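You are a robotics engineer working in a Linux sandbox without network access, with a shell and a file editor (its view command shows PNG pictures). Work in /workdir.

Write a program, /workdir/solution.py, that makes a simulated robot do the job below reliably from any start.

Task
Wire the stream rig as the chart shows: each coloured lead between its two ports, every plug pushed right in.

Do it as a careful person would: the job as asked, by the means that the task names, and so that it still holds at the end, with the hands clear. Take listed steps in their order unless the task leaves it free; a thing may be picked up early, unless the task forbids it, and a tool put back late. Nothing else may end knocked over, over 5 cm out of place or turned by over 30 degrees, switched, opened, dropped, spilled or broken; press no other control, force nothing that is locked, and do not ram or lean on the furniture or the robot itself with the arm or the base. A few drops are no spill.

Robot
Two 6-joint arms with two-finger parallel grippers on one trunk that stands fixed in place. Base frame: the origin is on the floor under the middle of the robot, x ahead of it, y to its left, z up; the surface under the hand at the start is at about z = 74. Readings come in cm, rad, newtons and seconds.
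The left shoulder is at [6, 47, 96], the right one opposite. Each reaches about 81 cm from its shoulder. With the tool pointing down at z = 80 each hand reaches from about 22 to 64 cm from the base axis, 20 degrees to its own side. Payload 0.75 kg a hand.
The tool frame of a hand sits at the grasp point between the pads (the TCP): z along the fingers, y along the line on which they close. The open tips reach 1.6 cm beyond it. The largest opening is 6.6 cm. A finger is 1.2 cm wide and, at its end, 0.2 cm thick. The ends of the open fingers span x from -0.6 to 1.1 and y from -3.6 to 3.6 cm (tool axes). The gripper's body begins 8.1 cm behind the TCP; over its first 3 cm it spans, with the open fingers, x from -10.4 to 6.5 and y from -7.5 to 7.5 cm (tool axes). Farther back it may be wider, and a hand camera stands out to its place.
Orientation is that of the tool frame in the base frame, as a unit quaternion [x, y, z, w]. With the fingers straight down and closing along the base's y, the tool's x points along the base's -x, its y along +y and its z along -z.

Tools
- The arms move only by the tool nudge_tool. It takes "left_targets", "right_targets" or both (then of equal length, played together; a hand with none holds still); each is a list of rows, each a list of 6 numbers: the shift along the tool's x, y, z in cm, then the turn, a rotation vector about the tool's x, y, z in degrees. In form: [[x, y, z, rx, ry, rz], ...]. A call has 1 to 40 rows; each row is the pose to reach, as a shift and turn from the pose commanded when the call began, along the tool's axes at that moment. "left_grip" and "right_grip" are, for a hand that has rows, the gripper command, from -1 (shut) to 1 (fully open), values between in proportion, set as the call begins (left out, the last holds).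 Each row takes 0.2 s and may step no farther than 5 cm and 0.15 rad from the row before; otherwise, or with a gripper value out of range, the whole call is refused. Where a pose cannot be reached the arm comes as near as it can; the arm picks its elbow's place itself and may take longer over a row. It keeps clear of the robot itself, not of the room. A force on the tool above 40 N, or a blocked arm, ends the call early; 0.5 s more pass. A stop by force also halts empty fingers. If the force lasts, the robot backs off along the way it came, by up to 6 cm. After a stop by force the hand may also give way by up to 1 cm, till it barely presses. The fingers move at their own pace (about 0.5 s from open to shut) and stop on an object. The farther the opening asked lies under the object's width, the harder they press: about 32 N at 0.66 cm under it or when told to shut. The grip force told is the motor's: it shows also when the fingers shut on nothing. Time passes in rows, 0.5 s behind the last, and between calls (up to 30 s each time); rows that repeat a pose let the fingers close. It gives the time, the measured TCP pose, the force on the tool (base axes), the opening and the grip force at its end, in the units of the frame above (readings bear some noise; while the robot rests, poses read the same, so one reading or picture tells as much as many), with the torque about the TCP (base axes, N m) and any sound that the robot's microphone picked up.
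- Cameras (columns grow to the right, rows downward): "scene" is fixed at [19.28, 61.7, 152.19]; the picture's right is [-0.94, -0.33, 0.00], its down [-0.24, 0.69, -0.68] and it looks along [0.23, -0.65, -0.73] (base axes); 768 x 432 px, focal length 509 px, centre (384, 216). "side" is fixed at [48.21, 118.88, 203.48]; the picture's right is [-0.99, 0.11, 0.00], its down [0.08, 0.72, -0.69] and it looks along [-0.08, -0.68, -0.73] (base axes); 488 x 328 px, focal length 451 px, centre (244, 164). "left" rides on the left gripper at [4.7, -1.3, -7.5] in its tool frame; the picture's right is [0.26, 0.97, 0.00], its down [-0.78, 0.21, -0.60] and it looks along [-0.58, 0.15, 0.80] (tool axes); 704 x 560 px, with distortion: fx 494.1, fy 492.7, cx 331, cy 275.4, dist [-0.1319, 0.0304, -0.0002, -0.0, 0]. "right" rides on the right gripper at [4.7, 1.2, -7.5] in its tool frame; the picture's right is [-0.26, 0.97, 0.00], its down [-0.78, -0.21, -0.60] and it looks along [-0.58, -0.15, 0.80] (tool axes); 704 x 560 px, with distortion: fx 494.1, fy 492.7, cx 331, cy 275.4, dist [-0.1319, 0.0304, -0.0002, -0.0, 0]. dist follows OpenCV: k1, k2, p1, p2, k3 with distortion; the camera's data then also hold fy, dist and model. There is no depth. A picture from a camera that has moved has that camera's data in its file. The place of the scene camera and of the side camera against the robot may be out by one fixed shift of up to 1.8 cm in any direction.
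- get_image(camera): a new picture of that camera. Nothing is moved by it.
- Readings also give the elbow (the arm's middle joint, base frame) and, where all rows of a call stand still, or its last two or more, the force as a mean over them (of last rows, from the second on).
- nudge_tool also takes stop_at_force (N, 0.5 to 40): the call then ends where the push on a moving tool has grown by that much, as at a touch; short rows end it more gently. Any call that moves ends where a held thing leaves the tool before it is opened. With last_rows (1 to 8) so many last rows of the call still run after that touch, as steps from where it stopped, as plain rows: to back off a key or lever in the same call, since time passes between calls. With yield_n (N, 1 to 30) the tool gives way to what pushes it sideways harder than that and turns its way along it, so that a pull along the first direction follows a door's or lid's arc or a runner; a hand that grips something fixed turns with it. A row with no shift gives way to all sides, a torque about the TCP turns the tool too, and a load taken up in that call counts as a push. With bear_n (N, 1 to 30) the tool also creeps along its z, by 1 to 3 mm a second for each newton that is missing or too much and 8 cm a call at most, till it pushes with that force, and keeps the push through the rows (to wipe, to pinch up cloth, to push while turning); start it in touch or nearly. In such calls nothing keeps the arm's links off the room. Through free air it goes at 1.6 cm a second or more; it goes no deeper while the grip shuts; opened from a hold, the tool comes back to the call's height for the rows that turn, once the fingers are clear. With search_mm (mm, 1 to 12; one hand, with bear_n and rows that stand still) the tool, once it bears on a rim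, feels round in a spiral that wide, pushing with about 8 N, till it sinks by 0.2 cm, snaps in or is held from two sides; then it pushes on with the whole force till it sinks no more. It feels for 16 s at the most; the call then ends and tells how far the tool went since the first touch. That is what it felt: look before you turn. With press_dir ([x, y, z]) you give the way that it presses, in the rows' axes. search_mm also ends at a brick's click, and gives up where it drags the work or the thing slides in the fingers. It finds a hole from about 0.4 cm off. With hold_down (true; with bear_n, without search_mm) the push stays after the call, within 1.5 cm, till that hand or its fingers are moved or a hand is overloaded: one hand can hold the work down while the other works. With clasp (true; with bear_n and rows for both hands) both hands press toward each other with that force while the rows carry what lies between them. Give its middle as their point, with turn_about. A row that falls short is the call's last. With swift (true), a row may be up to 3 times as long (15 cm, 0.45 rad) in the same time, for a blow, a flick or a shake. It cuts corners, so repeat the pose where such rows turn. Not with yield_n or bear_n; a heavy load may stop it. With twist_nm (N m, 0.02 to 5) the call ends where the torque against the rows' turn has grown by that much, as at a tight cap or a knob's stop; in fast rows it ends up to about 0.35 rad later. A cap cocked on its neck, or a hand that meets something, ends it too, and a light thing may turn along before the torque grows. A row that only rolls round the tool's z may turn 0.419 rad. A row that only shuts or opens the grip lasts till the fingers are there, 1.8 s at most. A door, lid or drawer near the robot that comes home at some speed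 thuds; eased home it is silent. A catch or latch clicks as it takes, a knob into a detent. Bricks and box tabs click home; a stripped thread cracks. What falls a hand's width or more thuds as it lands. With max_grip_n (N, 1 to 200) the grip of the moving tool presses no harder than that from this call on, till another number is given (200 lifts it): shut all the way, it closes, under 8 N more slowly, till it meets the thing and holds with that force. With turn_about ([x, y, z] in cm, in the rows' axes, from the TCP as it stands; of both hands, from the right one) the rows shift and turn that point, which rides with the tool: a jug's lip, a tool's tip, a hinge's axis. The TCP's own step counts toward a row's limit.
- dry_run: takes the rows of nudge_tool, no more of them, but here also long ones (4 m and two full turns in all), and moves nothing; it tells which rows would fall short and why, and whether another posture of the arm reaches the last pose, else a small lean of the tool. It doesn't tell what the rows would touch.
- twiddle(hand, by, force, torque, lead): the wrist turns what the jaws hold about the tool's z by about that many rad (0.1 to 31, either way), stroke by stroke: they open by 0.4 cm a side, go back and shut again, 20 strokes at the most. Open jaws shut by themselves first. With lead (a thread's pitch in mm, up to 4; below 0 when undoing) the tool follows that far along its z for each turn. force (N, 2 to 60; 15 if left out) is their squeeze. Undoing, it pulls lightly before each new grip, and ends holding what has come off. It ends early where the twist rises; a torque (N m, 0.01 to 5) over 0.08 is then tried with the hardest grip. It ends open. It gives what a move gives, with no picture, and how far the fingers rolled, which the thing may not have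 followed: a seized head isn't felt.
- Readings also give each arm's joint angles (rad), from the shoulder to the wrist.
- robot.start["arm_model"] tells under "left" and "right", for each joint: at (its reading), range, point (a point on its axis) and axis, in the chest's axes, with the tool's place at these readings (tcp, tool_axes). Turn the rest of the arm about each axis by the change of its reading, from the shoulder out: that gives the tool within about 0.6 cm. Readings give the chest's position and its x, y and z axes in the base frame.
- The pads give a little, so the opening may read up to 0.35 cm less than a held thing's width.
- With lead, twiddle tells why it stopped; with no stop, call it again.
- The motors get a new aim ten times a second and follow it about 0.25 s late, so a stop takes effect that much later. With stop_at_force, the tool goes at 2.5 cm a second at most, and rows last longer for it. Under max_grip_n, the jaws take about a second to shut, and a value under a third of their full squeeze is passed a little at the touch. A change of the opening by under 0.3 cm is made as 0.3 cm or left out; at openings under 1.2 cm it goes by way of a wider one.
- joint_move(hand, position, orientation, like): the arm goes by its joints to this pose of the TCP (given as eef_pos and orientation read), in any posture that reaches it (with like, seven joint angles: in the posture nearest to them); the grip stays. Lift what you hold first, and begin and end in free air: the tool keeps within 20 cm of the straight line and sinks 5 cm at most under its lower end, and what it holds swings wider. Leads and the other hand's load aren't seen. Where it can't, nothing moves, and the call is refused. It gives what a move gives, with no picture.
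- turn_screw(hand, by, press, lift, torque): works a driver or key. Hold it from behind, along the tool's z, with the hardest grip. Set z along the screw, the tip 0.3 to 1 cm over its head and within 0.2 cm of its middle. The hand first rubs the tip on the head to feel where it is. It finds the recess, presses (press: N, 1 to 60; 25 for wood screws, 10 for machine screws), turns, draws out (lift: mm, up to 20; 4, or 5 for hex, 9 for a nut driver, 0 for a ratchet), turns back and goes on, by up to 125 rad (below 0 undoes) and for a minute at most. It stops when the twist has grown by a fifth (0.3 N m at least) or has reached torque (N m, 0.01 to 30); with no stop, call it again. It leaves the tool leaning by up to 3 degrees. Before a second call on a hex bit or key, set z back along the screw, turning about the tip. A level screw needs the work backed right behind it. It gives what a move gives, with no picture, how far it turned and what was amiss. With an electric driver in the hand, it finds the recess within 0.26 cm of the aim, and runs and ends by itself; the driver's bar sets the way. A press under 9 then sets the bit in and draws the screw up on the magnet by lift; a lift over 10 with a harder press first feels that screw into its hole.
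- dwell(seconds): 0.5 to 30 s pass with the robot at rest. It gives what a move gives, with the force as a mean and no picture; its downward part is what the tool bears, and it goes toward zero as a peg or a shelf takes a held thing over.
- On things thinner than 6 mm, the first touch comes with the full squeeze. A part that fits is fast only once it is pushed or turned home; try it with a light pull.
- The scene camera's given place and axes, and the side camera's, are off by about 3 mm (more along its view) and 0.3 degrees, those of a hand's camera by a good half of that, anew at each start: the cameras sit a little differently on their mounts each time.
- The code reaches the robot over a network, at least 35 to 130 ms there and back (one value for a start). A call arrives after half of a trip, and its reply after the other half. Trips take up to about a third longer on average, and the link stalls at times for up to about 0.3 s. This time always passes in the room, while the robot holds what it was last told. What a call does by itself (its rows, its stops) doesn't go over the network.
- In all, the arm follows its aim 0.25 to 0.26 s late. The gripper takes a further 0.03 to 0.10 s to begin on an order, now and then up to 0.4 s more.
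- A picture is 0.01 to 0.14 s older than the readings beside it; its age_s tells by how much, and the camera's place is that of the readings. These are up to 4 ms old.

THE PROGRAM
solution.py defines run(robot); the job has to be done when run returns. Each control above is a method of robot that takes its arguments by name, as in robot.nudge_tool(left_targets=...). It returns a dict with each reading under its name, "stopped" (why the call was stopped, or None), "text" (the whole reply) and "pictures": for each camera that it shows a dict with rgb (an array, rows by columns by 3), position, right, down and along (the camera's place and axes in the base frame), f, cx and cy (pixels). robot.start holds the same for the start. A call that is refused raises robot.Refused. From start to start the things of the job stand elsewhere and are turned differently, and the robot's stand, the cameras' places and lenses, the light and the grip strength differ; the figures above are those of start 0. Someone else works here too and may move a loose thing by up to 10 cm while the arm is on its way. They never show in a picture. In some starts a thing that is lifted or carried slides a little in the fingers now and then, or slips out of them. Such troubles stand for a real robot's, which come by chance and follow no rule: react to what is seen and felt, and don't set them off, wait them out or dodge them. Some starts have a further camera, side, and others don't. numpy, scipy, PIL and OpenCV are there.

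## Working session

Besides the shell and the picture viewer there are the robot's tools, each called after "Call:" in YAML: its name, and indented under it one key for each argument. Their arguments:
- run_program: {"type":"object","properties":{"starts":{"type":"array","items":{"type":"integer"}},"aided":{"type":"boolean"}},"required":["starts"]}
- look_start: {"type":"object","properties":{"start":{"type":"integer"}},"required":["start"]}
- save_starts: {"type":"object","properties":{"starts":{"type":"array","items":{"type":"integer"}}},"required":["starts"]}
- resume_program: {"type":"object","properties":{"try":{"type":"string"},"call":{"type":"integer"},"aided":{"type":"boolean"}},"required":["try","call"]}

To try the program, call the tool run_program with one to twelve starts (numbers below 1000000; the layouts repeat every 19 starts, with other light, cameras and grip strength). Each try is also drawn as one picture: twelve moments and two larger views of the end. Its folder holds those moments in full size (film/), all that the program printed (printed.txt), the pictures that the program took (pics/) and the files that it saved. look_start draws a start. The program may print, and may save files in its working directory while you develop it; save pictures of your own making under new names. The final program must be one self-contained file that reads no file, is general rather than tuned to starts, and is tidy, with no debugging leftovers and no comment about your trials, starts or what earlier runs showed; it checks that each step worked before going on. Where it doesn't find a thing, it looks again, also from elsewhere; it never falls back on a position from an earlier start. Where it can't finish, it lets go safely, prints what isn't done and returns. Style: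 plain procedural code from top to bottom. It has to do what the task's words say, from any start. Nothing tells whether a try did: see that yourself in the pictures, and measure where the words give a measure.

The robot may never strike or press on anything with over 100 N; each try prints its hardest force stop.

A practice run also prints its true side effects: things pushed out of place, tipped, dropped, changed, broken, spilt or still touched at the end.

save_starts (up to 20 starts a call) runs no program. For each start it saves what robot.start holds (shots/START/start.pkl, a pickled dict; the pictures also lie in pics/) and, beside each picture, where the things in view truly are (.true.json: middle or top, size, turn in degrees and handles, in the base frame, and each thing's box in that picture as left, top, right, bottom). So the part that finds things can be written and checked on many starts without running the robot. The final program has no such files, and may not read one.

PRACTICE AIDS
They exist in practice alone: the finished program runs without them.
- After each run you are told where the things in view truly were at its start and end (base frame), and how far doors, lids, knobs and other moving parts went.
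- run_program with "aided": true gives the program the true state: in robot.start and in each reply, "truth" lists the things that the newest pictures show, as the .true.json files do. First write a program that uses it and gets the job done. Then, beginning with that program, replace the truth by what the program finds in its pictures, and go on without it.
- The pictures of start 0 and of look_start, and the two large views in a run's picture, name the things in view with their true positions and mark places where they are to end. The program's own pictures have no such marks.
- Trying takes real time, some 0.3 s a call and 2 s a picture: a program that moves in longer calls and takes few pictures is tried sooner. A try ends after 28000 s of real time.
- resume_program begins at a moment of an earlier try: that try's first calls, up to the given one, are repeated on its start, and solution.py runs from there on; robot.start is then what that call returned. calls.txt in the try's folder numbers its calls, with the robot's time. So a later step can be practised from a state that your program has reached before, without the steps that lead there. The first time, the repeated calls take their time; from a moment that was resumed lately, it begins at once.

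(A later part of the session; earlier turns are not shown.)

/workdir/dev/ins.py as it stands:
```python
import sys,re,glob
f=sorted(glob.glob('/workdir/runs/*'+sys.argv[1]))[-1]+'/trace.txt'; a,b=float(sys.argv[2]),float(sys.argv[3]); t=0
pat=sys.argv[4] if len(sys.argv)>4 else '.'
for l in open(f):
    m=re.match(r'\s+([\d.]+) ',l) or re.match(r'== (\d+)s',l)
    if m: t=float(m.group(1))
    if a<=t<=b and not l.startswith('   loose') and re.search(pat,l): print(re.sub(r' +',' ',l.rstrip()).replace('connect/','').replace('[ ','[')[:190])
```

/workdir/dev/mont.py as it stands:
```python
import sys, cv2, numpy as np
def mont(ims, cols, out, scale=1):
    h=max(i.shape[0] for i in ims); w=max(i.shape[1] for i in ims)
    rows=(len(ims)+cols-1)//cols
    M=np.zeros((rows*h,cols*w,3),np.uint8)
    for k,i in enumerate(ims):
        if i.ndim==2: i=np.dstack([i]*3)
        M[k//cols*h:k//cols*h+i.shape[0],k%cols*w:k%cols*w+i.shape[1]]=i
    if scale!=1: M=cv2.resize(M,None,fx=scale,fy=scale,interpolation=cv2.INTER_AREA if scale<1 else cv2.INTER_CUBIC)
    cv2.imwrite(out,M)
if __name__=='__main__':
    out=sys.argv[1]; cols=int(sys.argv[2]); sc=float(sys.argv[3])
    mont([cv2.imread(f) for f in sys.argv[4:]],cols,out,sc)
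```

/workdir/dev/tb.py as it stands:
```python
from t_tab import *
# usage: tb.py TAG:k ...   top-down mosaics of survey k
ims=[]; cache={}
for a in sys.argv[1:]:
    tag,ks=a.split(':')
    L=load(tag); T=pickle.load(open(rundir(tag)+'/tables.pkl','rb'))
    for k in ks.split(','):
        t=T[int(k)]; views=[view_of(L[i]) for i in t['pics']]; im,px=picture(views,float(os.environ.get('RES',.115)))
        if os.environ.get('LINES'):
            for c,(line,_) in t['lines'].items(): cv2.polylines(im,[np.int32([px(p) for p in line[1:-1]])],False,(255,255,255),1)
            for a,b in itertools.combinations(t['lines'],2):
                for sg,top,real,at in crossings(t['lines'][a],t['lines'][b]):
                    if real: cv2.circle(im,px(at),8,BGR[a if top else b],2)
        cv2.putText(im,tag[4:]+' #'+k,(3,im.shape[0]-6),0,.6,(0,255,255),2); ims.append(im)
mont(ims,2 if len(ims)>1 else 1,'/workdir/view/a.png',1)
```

View /workdir/view/a.png

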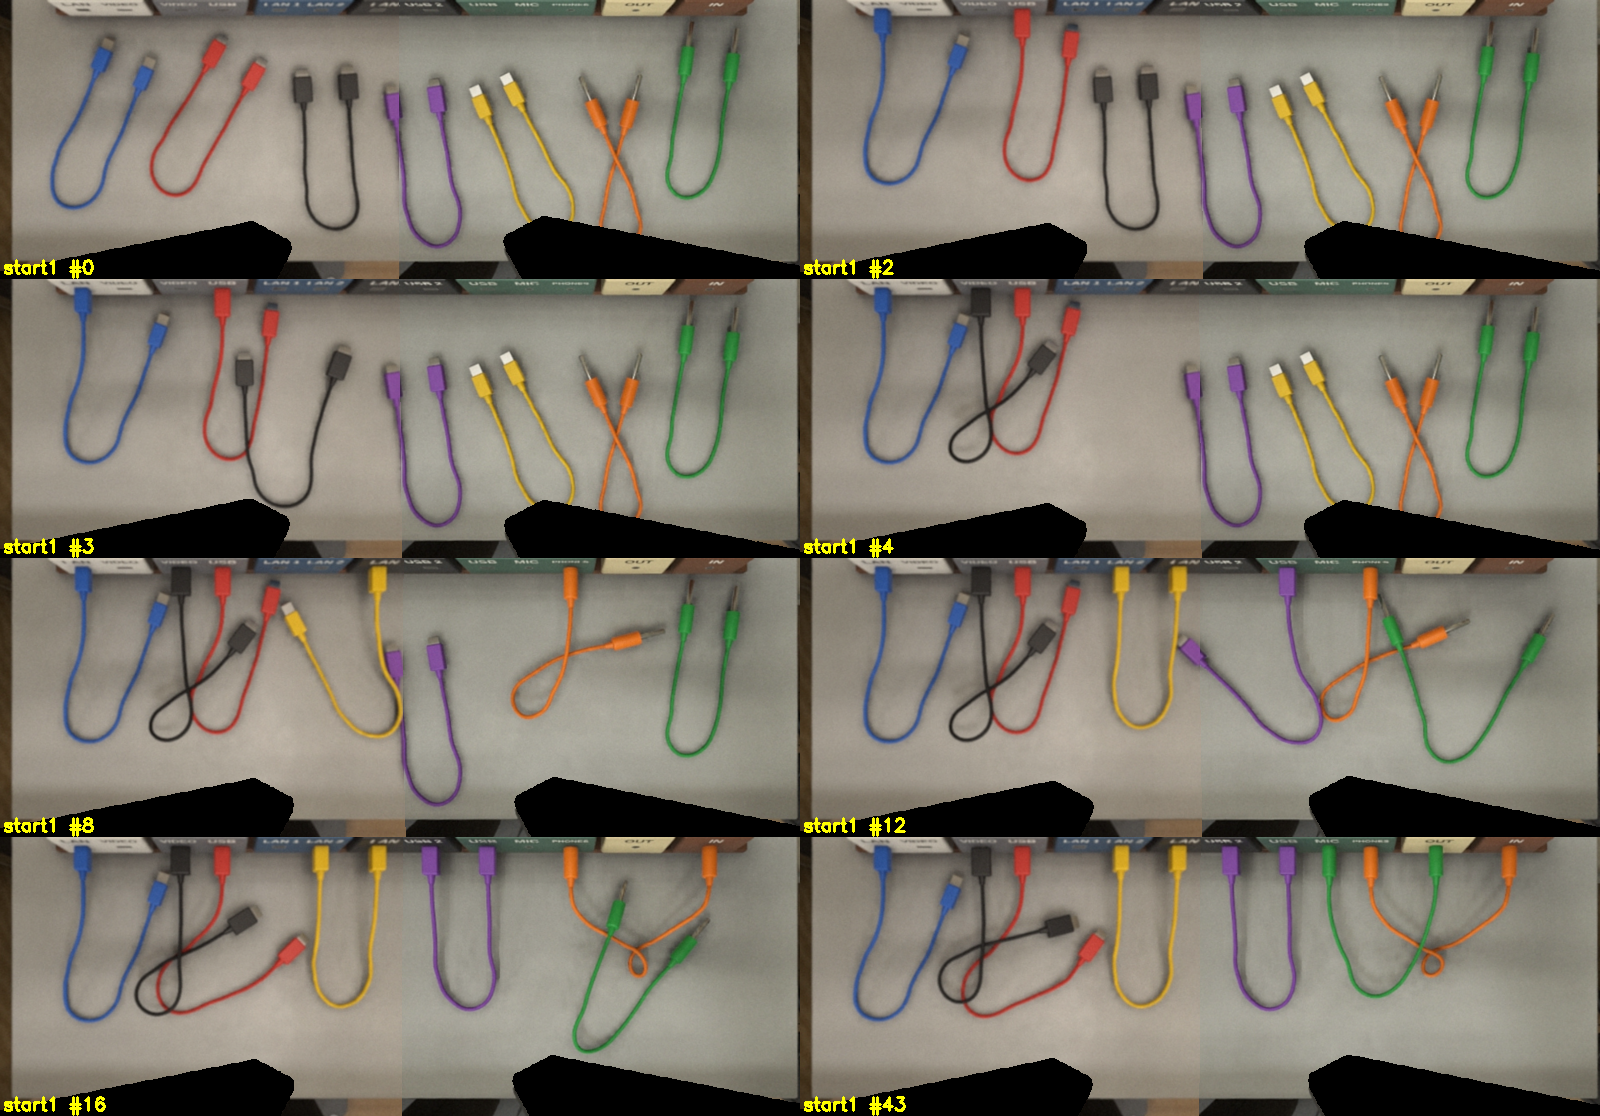

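```bash
cd /workdir/dev; grep -h "AMISS stopped" ../runs/019*/trace.txt | sort | uniq -c | cut -c1-250; python3 ins.py 019_start15 34 56 | cut -c1-170; python3 ins.py 019_start7 380 470 | cut -c1-170
```

```text
      1 !! AMISS stopped in row 3 (left hand): the force on the tool passed its limit at 46 N (the readings are from after the stop); the commanded pose is now the measured one
      1 !! AMISS stopped in row 3 (right hand): the force on the tool passed its limit at 40 N (the readings are from after the stop); the commanded pose is now the measured one
      1 !! AMISS stopped in row 4 (right hand): the force on the tool passed its limit at 40 N (the readings are from after the stop); the commanded pose is now the measured one
      1 !! AMISS stopped in row 6 (left hand): the force on the tool passed its limit at 40 N (the readings are from after the stop); the commanded pose is now the measured one
      4 !! AMISS stopped in row 6 (left hand): the held thing left the tool; the commanded pose is now the measured one
      2 !! AMISS stopped in row 6 (right hand): the held thing left the tool; the commanded pose is now the measured one
 34.3 r park/travel/go [-10.83 -19.09 37.6 ] [-78. 10. -36.] F [-0. 0. 1.] w 6.61
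 pic 10 l survey/look marks 49 True [-0.02 -0.06 -0.06]
 pic 11 r survey/look marks 52 True [0.07 0.02 -0.01]
 plan #0 13.3 Bl Ol Kl Kr Rr>14 Yl>4 Yr>-8 Yl Yr Pr Pl Br>17 Rl Rr Or>-28 Gl>-23 Or Gr Gl Br | tw BR-1 | un
== 34s move Bl(-2.3,24.1,-18;0.99) port 0 to None
 41.0 l find_again/travel/go [-5.64 24.86 8.17] [-19. -0. 21.] F [0. -1. 2.] w 6.61
 pic 12 l move_plug/find_again/look marks 31 True [-0.07 0. -0.12]
 again Bl(-2.2,24.0,-18;0.99) z 0.67 [-18. -0. 2.]
 take left 25 [0.7 0.7]
 42.6 l take_hold/settle/go [-2.47 24.24 3.92] [-18. 0. 25.] F [-3. 3. 2.] w 2.9
 43.4 l take_hold/settle/go [-2.86 24.15 3.74] [-19. 0. 25.] F [5. -4. -4.] w 2.9
 44.2 l take_hold/settle/go [-2.65 24.32 4.02] [-18. -0. 25.] F [5. -5. -4.] w 2.9
 45.4 l take_hold/settle/go [-2.57 24.17 2.21] [-18. -0. 25.] F [-3. 4. 3.] w 2.9
 46.1 l take_hold/settle/go [-2.68 24.09 1.97] [-19. 0. 26.] F [1. -1. 4.] w 2.9
 47.1 l move_plug/take_hold/grip [-2.74 24.09 1.94] [-19. 0. 25.] F [-1. 1. 4.] w 1.4
 49.4 l move_plug/go [-2.82 24.1 10.86] [-19. 0. 25.] F [2. -2. 1.] w 0.0 stopped in row 6 (left hand): the held thing left the tool; the commanded pose i | tip [-0.02 -1
!! AMISS stopped in row 6 (left hand): the held thing left the tool; the commanded pose is now the measured one
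 50.4 l put_down/let_go/grip [-2.88 24.04 10.87] [-19. 0. 25.] F [-0. 1. -0.] w 2.59 | tip [-0.08 -12.09 5.59] [-18.5 -0.1 0. ]
 51.5 l put_down/let_go/go [-3.39 23.98 13.61] [-19. 0. 25.] F [2. -2. -4.] w 2.59
 55.5 l park/travel/go [-11.43 19.28 37.07] [78. -9. -36.] F [1. -0. -2.] w 6.61
 pic 13 l survey/look marks 50 True [0.01 -0.01 -0.02]
 pic 14 r survey/look marks 52 True [0.04 0.04 0. ]
 plan #1 14.3 Bl>27 Ol Bl Kl Kr Rr>14 Yl>4 Yr>-8 Yl Yr Pr Br>17 Rl Pl Rr Or>-28 Gl>-23 Or Gr Gl Br | tw BR-1 | un
== 56s move Bl(-2.5,23.5,-23;0.99) port 0 to 27.0
 381.1 r move_plug/go [-9.02 -26.96 10.99] [-2. -0. 14.] F [1. -1. -5.] w 1.37 | tip [-4.22 -0.64 5.71] [-2.1 0.6 -0.1]
 382.6 r plug_in/line_up/go [-7.98 -25.47 5.78] [1. 0. 15.] F [-5. -6. 2.] w 1.37 | tip [-3.16 1.11 0.57] [1. -0.3 0.1]
 384.4 r line_up/creep/press [-6.89 -25.87 5.36] [1. 0. 15.] F [-7. -3. 2.] w 1.37 | tip [-2.09 0.69 0.12] [0.7 0. 0.1]
 385.6 r line_up/creep/press [-6.09 -26.41 5.35] [0. 0. 15.] F [-6. -3. 2.] w 1.37 | tip [-1.29 0.11 0.11] [0.1 0.1 0.2]
 pic 57 r line_up/see_held/look marks 6 True [0.04 -0.01 0.02]
 held at [-4.09 -26.41 4.02] ypr [-0.1 2.4 0.3] match 0.96 seen 0.52 shift [0.18 0.06 -0.18] [-0.2 2.4 -0. ]
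 386.7 r line_up/creep/press [-5.39 -26.51 5.48] [-0. 0. 17.] F [2. 1. 1.] w 1.37 | tip [-0.35 0.04 0.15] [-0.2 0. 0.2]
 387.6 r line_up/creep/press [-5.35 -26.49 5.33] [0. -0. 17.] F [-7. -2. 2.] w 1.37 | tip [-0.32 0.09 -0.02] [0.2 0.2 -0.1]
 388.6 r line_up/creep/press [-4.79 -26.45 5.22] [0. -0. 17.] F [-6. -3. 1.] w 1.37 | tip [0.24 0.14 -0.13] [0.3 0.2 -0.1]
 389.8 r plug_in/shove/press [-4.02 -26.42 5.29] [0. -0. 17.] F [-8. -2. 0.] w 1.37 | tip [1.02 0.16 -0.05] [0.3 0. -0.2]
 390.9 r plug_in/shove/press [-3.45 -26.41 5.29] [0. -0. 17.] F [-11. -4. 2.] w 1.37 | tip [1.58 0.15 -0.09] [0. 0.5 -0.4]
 391.9 r plug_in/shove/press [-3.09 -26.39 5.22] [0. -1. 17.] F [-16. -5. 4.] w 1.37 | tip [1.94 0.15 -0.18] [-0.1 0.7 -0.6]
 392.8 r plug_in/shove/press [-3.02 -26.41 5.16] [0. -1. 16.] F [-18. -5. 6.] w 1.37 | tip [2. 0.13 -0.28] [-0.1 1.2 -0.6]
 394.0 r plug_in/shove/press [-2.97 -26.43 5.11] [0. -0. 16.] F [-23. -7. 7.] w 1.37 | tip [2.04 0.13 -0.33] [0.1 1.2 -0.5]
 395.1 r plug_in/shove/press [-2.87 -26.42 5.09] [0. -0. 16.] F [-24. -7. 6.] w 1.37 | tip [2.14 0.14 -0.35] [-0. 1.2 -0.4]
 396.3 r plug_in/shove/press [-2.21 -26.46 5.18] [0. -0. 17.] F [-23. -5. -0.] w 1.37 | tip [2.83 0.1 -0.19] [0. 0.4 -0.3]
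 397.0 r plug_in/shove/press [-2.15 -26.43 5.16] [-0. -0. 17.] F [-28. -6. 4.] w 1.37 | tip [2.89 0.11 -0.2 ] [-0.2 0.3 -0.2]
 398.2 r plug_in/shove/press [-2.1 -26.43 5.16] [0. -0. 17.] F [-30. -5. 3.] w 1.37 | tip [2.93 0.13 -0.21] [0.1 0.4 -0.4]
 399.3 r plug_in/shove/press [-1.96 -26.45 5.18] [0. -0. 17.] F [-33. -4. 1.] w 1.37 | tip [3.08 0.13 -0.17] [0.3 0.2 -0.2]
 shove 12 JACK False
 pic 58 r plug_in/see_held/look marks 3 True [0.03 -0.01 0.05]
 held at [-0.17 -26.47 3.95] ypr [0.3 1.5 -0.2] match 1.00 seen 0.54 shift [-0.27 0.01 -0.02] [0.2 1.5 -0. ]
 401.4 r move_plug/plug_in/go [-1.97 -26.43 5.22] [0. -0. 17.] F [-6. -4. -1.] w 1.37 | tip [2.79 0.17 -0.23] [0.4 1.8 -0.1]
 pic 59 r plug_in/see_held/look marks 4 True [0.03 -0.05 0.02]
 held at [-0.21 -26.46 3.96] ypr [0.5 1.7 -0.1] match 0.98 seen 0.54 shift [-0.03 0. 0. ] [0.1 -0.1 -0. ]
 402.6 r plug_in/shove/press [-1.96 -26.39 5.15] [-0. -0. 18.] F [-9. -3. 4.] w 1.37 | tip [2.79 0.17 -0.25] [-0.1 1.1 -0.2]
 403.8 r plug_in/shove/press [-1.93 -26.39 5.13] [-0. -0. 18.] F [-16. -3. 5.] w 1.37 | tip [2.82 0.17 -0.25] [-0. 0.9 -0.2]
 404.9 r plug_in/shove/press [-1.91 -26.39 5.12] [-0. -0. 18.] F [-18. -5. 1.] w 1.37 | tip [2.85 0.16 -0.23] [-0.2 0.6 -0.3]
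 406.1 r plug_in/shove/press [-1.82 -26.43 5.14] [-0. 0. 18.] F [-24. -4. -2.] w 1.37 | tip [2.94 0.13 -0.21] [-0.1 0.5 0.1]
 407.3 r plug_in/shove/press [-1.63 -26.42 5.18] [-0. 0. 19.] F [-24. -3. -4.] w 1.37 | tip [3.14 0.16 -0.13] [0.2 0. 0.2]
 408.4 r plug_in/shove/press [-1.44 -26.46 5.23] [0. 0. 19.] F [-28. -4. -5.] w 1.41 | tip [3.34 0.15 -0.05] [0.4 -0.4 0.2]
 409.2 r plug_in/shove/press [-1.4 -26.47 5.24] [0. 0. 19.] F [-27. -4. -7.] w 1.37 | tip [3.38 0.12 -0.03] [0.2 -0.4 0.4]
 shove 12 JACK False
 pic 60 r plug_in/see_held/look marks 3 True [0.02 -0.02 0.05]
 held at [-0.14 -26.48 3.94] ypr [0.1 0.6 0.4] match 0.98 seen 0.62 shift [-0.52 -0.02 -0.12] [-0.1 1.2 -0. ]
 411.2 r move_plug/plug_in/go [-1.43 -26.46 5.28] [0. 0. 19.] F [-6. -3. -3.] w 1.37 | tip [2.83 0.1 -0.19] [0.1 0.9 0.4]
 412.2 r plug_in/let_go/grip [-1.42 -25.96 5.42] [1. 1. 19.] F [-3. -1. -3.] w 2.59 | tip [2.84 0.67 -0.02] [0.8 0.5 0.5]
 413.1 r plug_in/let_go/go [-1.92 -25.77 8.13] [1. 1. 19.] F [7. 4. -4.] w 2.55
 414.1 r inspect/travel/go [-4.6 -26.36 11.78] [0. 0. 15.] F [7. 3. -2.] w 6.59
 pic 61 r move_plug/inspect/look marks 21 True [0.01 0.02 -0. ]
 gap near green 12 0.36 at [-0.36 -26.52 4.03] ypr [0.4 0. 0. ] match 0.97 seen 1.00
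== 414s push_again 12 0.3554786288760607
 415.2 r inspect/travel/go [-4.65 -26.88 11.76] [-0. -0. 15.] F [-6. -3. 0.] w 6.59
 pic 62 r push_again/inspect/look marks 21 True [0. 0.01 0. ]
 gap near green 12 0.36 at [-0.36 -26.52 4.03] ypr [0.3 0. -0. ] match 1.00 seen 1.00
 416.4 r push_again/travel/go [-4.96 -26.25 11.68] [0. -0. 15.] F [7. 3. -2.] w 6.59
 take right 15 [0.55 0.55]
 417.5 r take_hold/settle/go [-2.22 -26.72 7.35] [0. 0. 15.] F [-6. -3. 2.] w 2.55
 418.3 r take_hold/settle/go [-2.11 -26.4 7.23] [-0. -0. 15.] F [-8. -2. 1.] w 2.55
 419.5 r take_hold/settle/go [-2.12 -26.43 5.3 ] [0. 0. 15.] F [0. 2. 3.] w 2.55
 420.5 r push_again/take_hold/grip [-2.14 -26.45 5.25] [0. -0. 15.] F [-1. -0. 5.] w 1.37
 pic 63 r plug_in/see_held/look marks 4 True [0.02 -0.03 0.03]
 held at [-0.28 -26.48 3.96] ypr [0.2 1.3 -0. ] match 0.96 seen 0.54 shift [0.06 0.06 -0.11] [0.1 1.4 0. ]
 422.0 r plug_in/shove/press [-2.14 -26.42 5.17] [-0. -0. 16.] F [-5. -0. 7.] w 1.37 | tip [2.71 0.12 -0.21] [-0.2 0.8 -0.2]
 423.1 r plug_in/shove/press [-2.13 -26.42 5.16] [-0. -0. 16.] F [-10. -0. 7.] w 1.37 | tip [2.72 0.13 -0.21] [0.1 0.7 -0.3]
 424.3 r plug_in/shove/press [-2.13 -26.42 5.15] [-0. -0. 16.] F [-15. -1. 7.] w 1.37 | tip [2.73 0.11 -0.21] [-0.2 0.4 -0.4]
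 425.4 r plug_in/shove/press [-2.12 -26.43 5.14] [-0. -0. 16.] F [-21. -2. 5.] w 1.37 | tip [2.74 0.1 -0.22] [-0.2 0.5 -0.4]
 426.6 r plug_in/shove/press [-1.98 -26.44 5.15] [0. -0. 16.] F [-22. -2. 3.] w 1.37 | tip [2.88 0.12 -0.19] [0.2 0.2 -0.4]
 427.8 r plug_in/shove/press [-1.83 -26.47 5.15] [0. -0. 17.] F [-26. -2. 1.] w 1.37 | tip [3.04 0.12 -0.16] [0.4 -0.1 -0.2]
 shove 12 JACK False
 pic 64 r plug_in/see_held/look marks 3 True [0.01 -0.02 0.04]
 held at [-0.17 -26.49 3.92] ypr [0.5 0.6 -0.1] match 0.98 seen 0.55 shift [-0.23 0.01 -0.04] [0.2 0.8 0. ]
 429.9 r push_again/plug_in/go [-1.84 -26.45 5.2 ] [0. -0. 17.] F [-2. -1. -2.] w 1.37 | tip [2.81 0.14 -0.2 ] [0.4 0.7 -0.1]
 431.5 r push_again/plug_in/go [-5.85 -26.34 5.17] [0. 0. 17.] F [7. 3. -5.] w 1.37 | tip [-1.2 0.26 -0.22] [0.6 0.6 0. ]
 432.6 r plug_in/line_up/go [-7.82 -26.27 5.71] [-0. 0. 17.] F [8. 3. -5.] w 1.37 | tip [-3.16 0.31 0.36] [0.2 0.2 0.1]
 434.4 r line_up/creep/press [-6.67 -26.47 5.49] [-1. -0. 18.] F [-6. -2. 0.] w 1.37 | tip [-2. 0.07 0.16] [-0.1 0. -0.2]
 435.5 r line_up/creep/press [-5.97 -26.63 5.37] [-0. -0. 18.] F [-5. -4. 2.] w 1.37 | tip [-1.31 -0.08 0.05] [0.1 -0.1 -0.4]
 pic 65 r line_up/see_held/look marks 3 True [-0.01 0. 0.01]
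 held at [-3.78 -26.66 3.77] ypr [0.2 1.9 -0.4] match 0.97 seen 0.45 shift [0.56 0.01 -0.34] [0.1 2. -0. ]
 436.6 r line_up/creep/press [-5.68 -26.57 5.3 ] [-0. -0. 19.] F [6. 2. -2.] w 1.37 | tip [-0.42 -0.02 -0.32] [0. 0.3 -0.3]
 437.6 r line_up/creep/press [-5.67 -26.62 5.35] [-0. -0. 19.] F [-2. 0. -1.] w 1.37 | tip [-0.41 -0.05 -0.28] [0.2 0.4 -0.5]
 438.5 r line_up/creep/press [-5.17 -26.55 5.72] [-0. -0. 19.] F [-11. -3. 0.] w 1.37 | tip [0.1 0.02 0.1 ] [0.2 0.2 -0. ]
 439.7 r plug_in/shove/press [-5.01 -26.44 5.59] [-0. -0. 19.] F [-14. -3. -1.] w 1.37 | tip [0.25 0.12 -0.06] [0.1 0.5 -0.2]
 440.8 r plug_in/shove/press [-4.29 -26.46 5.95] [-0. 0. 20.] F [-14. -3. 2.] w 1.37 | tip [1. 0.11 0.38] [0. -0.3 0.1]
 441.8 r plug_in/shove/press [-4.04 -26.38 5.77] [-0. 0. 20.] F [-18. -4. 1.] w 1.37 | tip [1.24 0.19 0.18] [0. -0. 0.1]
 442.6 r plug_in/shove/press [-3.85 -26.38 5.7 ] [-0. -0. 19.] F [-14. -4. 1.] w 1.37 | tip [1.42 0.19 0.08] [0.2 0.3 -0.2]
 443.7 r plug_in/shove/press [-3.47 -26.42 5.7 ] [0. -0. 19.] F [-15. -3. -0.] w 1.37 | tip [1.8 0.19 0.08] [0.5 0.2 -0.1]
 444.7 r plug_in/shove/press [-3.32 -26.42 5.61] [-0. -0. 19.] F [-21. -4. 3.] w 1.37 | tip [1.95 0.17 -0.02] [0.4 0.3 -0.2]
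 445.9 r plug_in/shove/press [-3.12 -26.4 5.59] [-0. -0. 19.] F [-21. -3. 0.] w 1.37 | tip [2.14 0.18 -0.06] [0.2 0.5 -0.2]
 447.1 r plug_in/shove/press [-2.72 -26.43 5.6 ] [0. -0. 19.] F [-26. -5. -3.] w 1.37 | tip [2.55 0.19 -0.01] [0.6 0.2 -0.1]
 447.8 r plug_in/shove/press [-2.5 -26.43 5.6 ] [0. 0. 19.] F [-26. -4. 1.] w 1.37 | tip [2.77 0.18 -0.01] [0.5 0.1 0. ]
 448.6 r plug_in/shove/press [-2.49 -26.43 5.6 ] [-0. -0. 19.] F [-23. -4. -2.] w 1.37 | tip [2.78 0.17 -0. ] [0.5 0.1 -0.2]
 449.7 r plug_in/shove/press [-2.47 -26.44 5.6 ] [-0. -0. 19.] F [-27. -3. -2.] w 1.37 | tip [2.8 0.16 -0.01] [0.5 0.2 -0.2]
 450.9 r plug_in/shove/press [-2.36 -26.44 5.64] [-0. -0. 20.] F [-27. -4. -2.] w 1.37 | tip [2.92 0.16 0.05] [0.5 -0. -0.1]
 452.0 r plug_in/shove/press [-1.87 -26.45 5.87] [0. 0. 20.] F [-25. -1. -6.] w 1.37 | tip [3.43 0.19 0.36] [0.8 -0.9 0.2]
 452.8 r plug_in/shove/press [-1.76 -26.47 5.9 ] [0. 0. 21.] F [-22. -1. -3.] w 1.37 | tip [3.55 0.16 0.41] [0.6 -1.1 0.4]
 shove 12 JACK False
 pic 66 r plug_in/see_held/look marks 3 True [0.05 -0.01 0.06]
 held at [-0.24 -26.49 3.95] ypr [-0.2 2.5 0.5] match 1.00 seen 0.64 shift [-0.81 -0.03 -0.47] [-0.8 3.7 0.1]
 454.8 r push_again/plug_in/go [-1.77 -26.48 5.93] [0. 0. 21.] F [-3. -1. -3.] w 1.33 | tip [2.73 0.07 -0.25] [-0.1 2.6 0.2]
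 pic 67 r plug_in/see_held/look marks 3 True [0.04 -0.02 0.02]
 held at [-0.23 -26.52 3.96] ypr [-0.2 0.6 0.2] match 0.95 seen 0.66 shift [-0.01 -0.02 0.01] [-0.1 -1.9 0. ]
 456.1 r plug_in/shove/press [-1.77 -26.47 5.93] [0. -0. 21.] F [-6. 0. -4.] w 1.33 | tip [2.74 0.04 -0.12] [-0.1 0.6 -0. ]
 457.3 r plug_in/shove/press [-1.77 -26.47 5.93] [0. -0. 21.] F [-11. -1. -4.] w 1.33 | tip [2.75 0.03 -0.11] [-0.3 0.3 -0.2]
 458.4 r plug_in/shove/press [-1.73 -26.46 5.91] [1. -0. 21.] F [-15. -1. -3.] w 1.33 | tip [2.78 0.09 -0.13] [0.3 0.4 -0.1]
 459.6 r plug_in/shove/press [-1.64 -26.45 5.92] [0. -0. 21.] F [-21. -1. -5.] w 1.33 | tip [2.88 0.08 -0.1 ] [0.1 0.1 -0.1]
 460.7 r plug_in/shove/press [-1.56 -26.46 5.96] [1. -0. 22.] F [-23. -1. -6.] w 1.33 | tip [2.97 0.1 -0.05] [0.5 -0.1 -0.2]
 461.9 r plug_in/shove/press [-1.01 -26.57 6.46] [-1. 1. 22.] F [-30. -4. 2.] w 0.37 | tip [3.55 -0.1 0.53] [-1.1 -0.9 0.7]
 462.6 r plug_in/shove/press [-1.01 -26.58 6.46] [-1. 1. 22.] F [-25. 0. 3.] w 0.33 | tip [3.55 -0.15 0.52] [-1.6 -0.8 0.9]
 shove 12 JACK False
!! AMISS the green plug slipped out
 463.6 r put_down/let_go/grip [-1.11 -25.64 6.55] [0. 1. 23.] F [-20. 4. -8.] w 2.55 | tip [3.47 0.92 0.66] [-0.1 -1.5 1.2]
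 464.8 r put_down/let_go/go [-1.47 -26.57 9.33] [-1. 1. 22.] F [8. 3. -3.] w 2.63
 467.9 r park/travel/go [-11.38 -19.22 37.11] [-78. 9. -35.] F [0. 1. -3.] w 6.59
 pic 68 l survey/look marks 51 True [-0.04 -0.02 0. ]
 pic 69 r survey/look marks 46 True [-0.04 0.07 -0. ]
 plan #11 13.2 Yl>5 Kl Yl Yr>6 Pl Rr>2 Br Rr Gr Yr | tw KB1 BR1 GO-1 PY1 | un B<K G<O P<Y R<K R<B Y<P
== 468s move Yl(-11.1,3.3,58;0.99) port 5 to 5.0
```

```bash
cd /workdir/dev; python3 tb.py 019_start7:0,7,10,11,14,19,22,28; cp ../view/a.png ../view/b.png; python3 rl.py 019_start7 3 0.62 - 58 61 66 103 152 158
```

```text
(no output)
```

View /workdir/view/b.png

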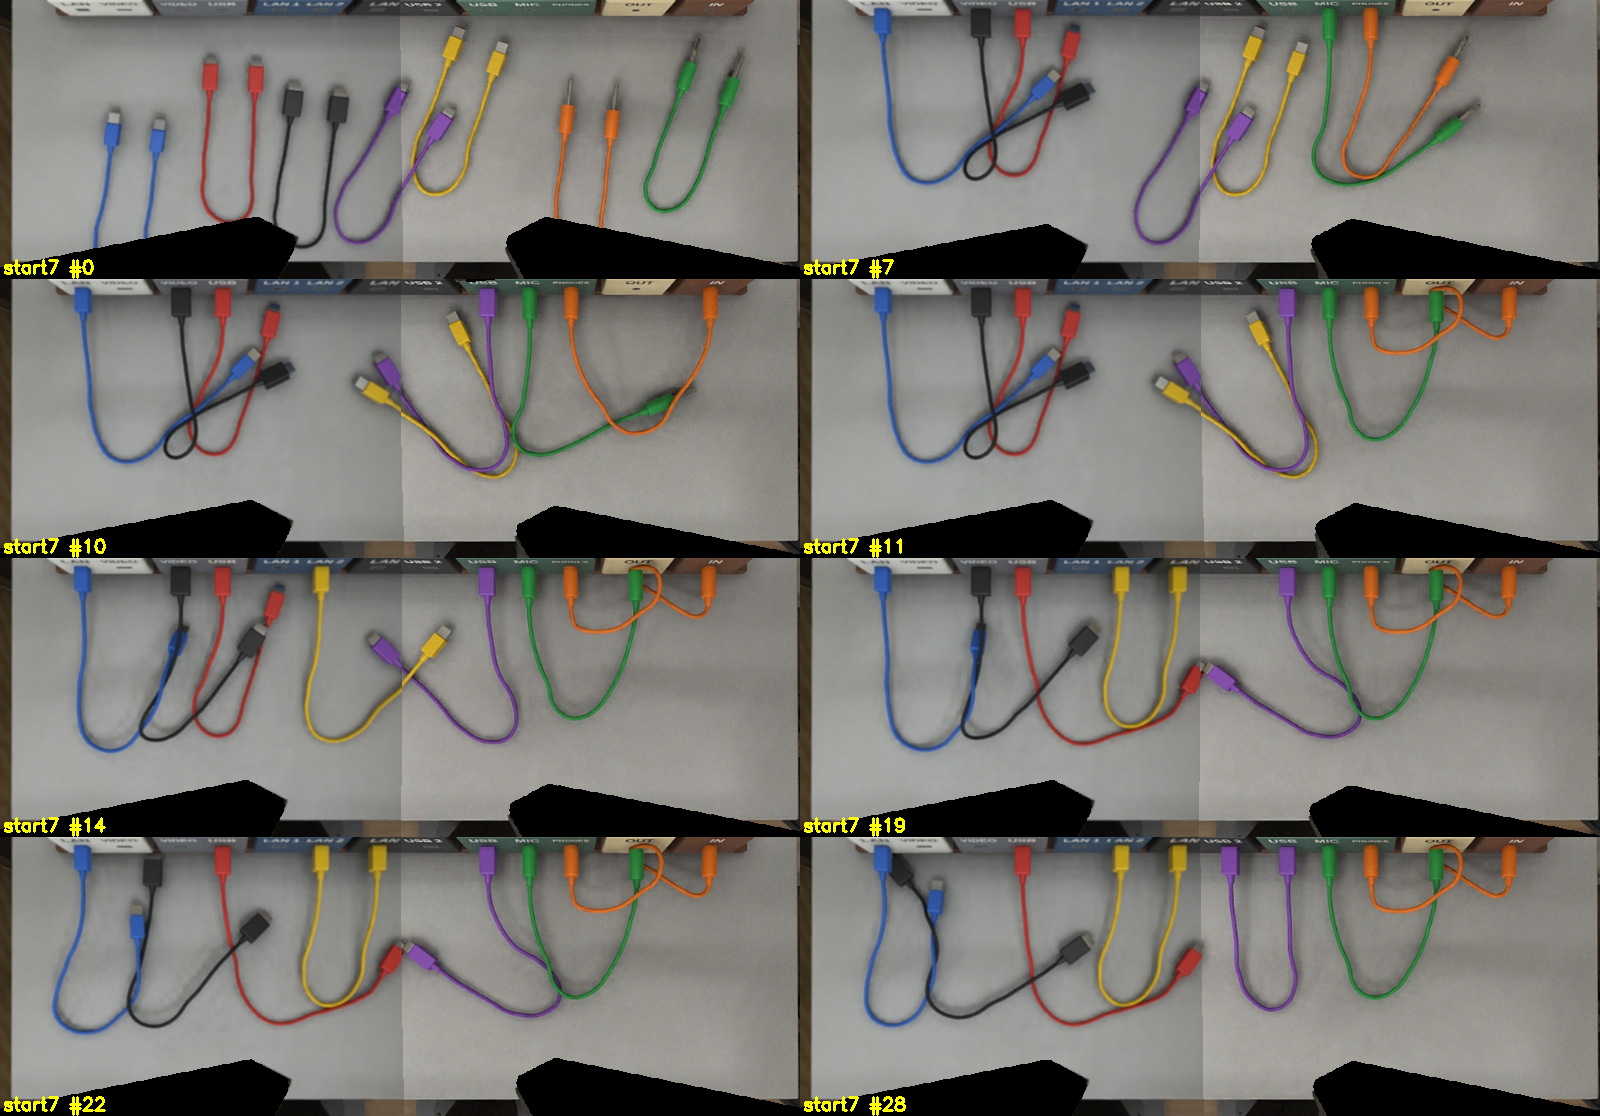

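View /workdir/view/a.png

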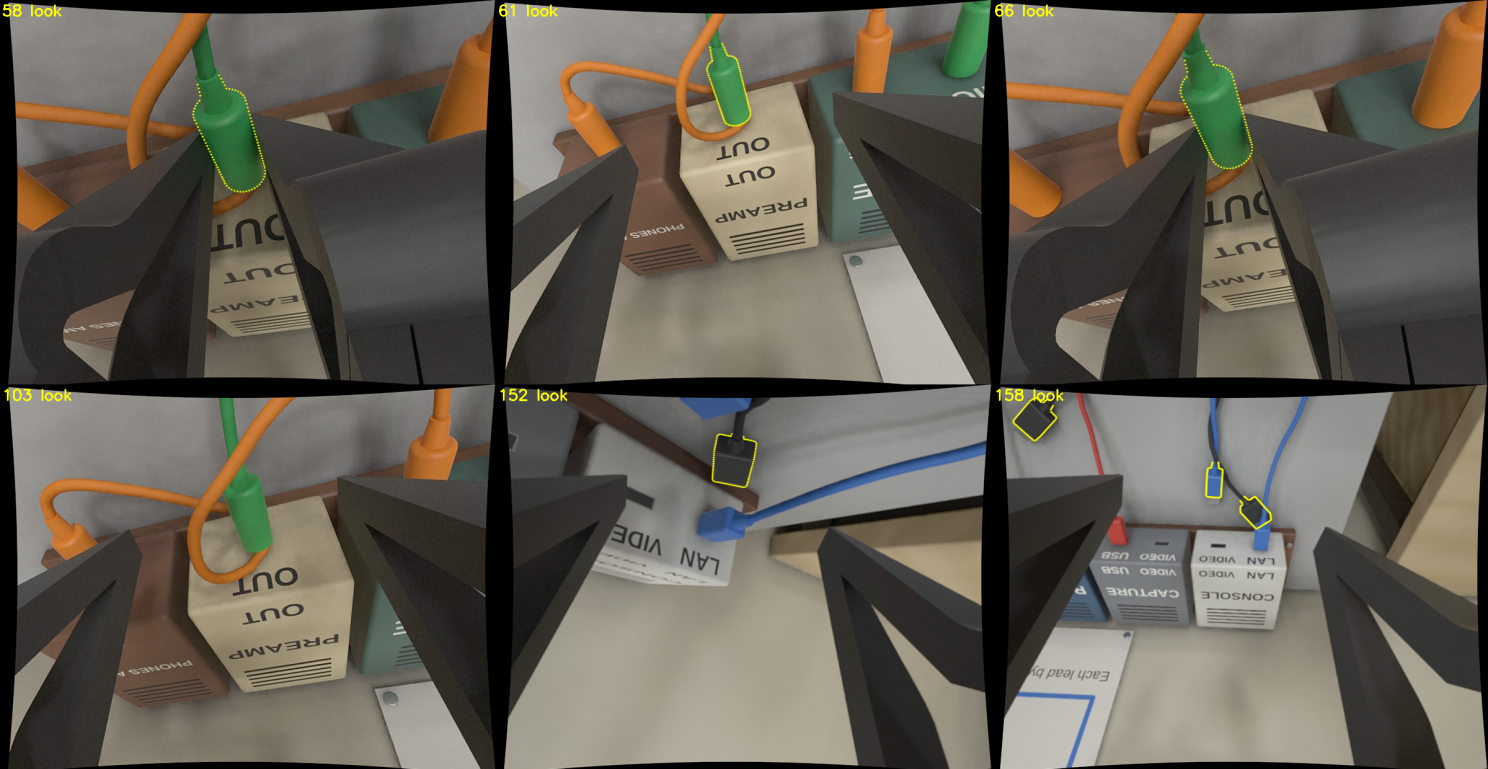

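```bash
cd /workdir/dev; LINES=1 python3 tb.py 019_start13:5,8,11,18 019_start15:0,13,20,33
```

```text
(no output)
```

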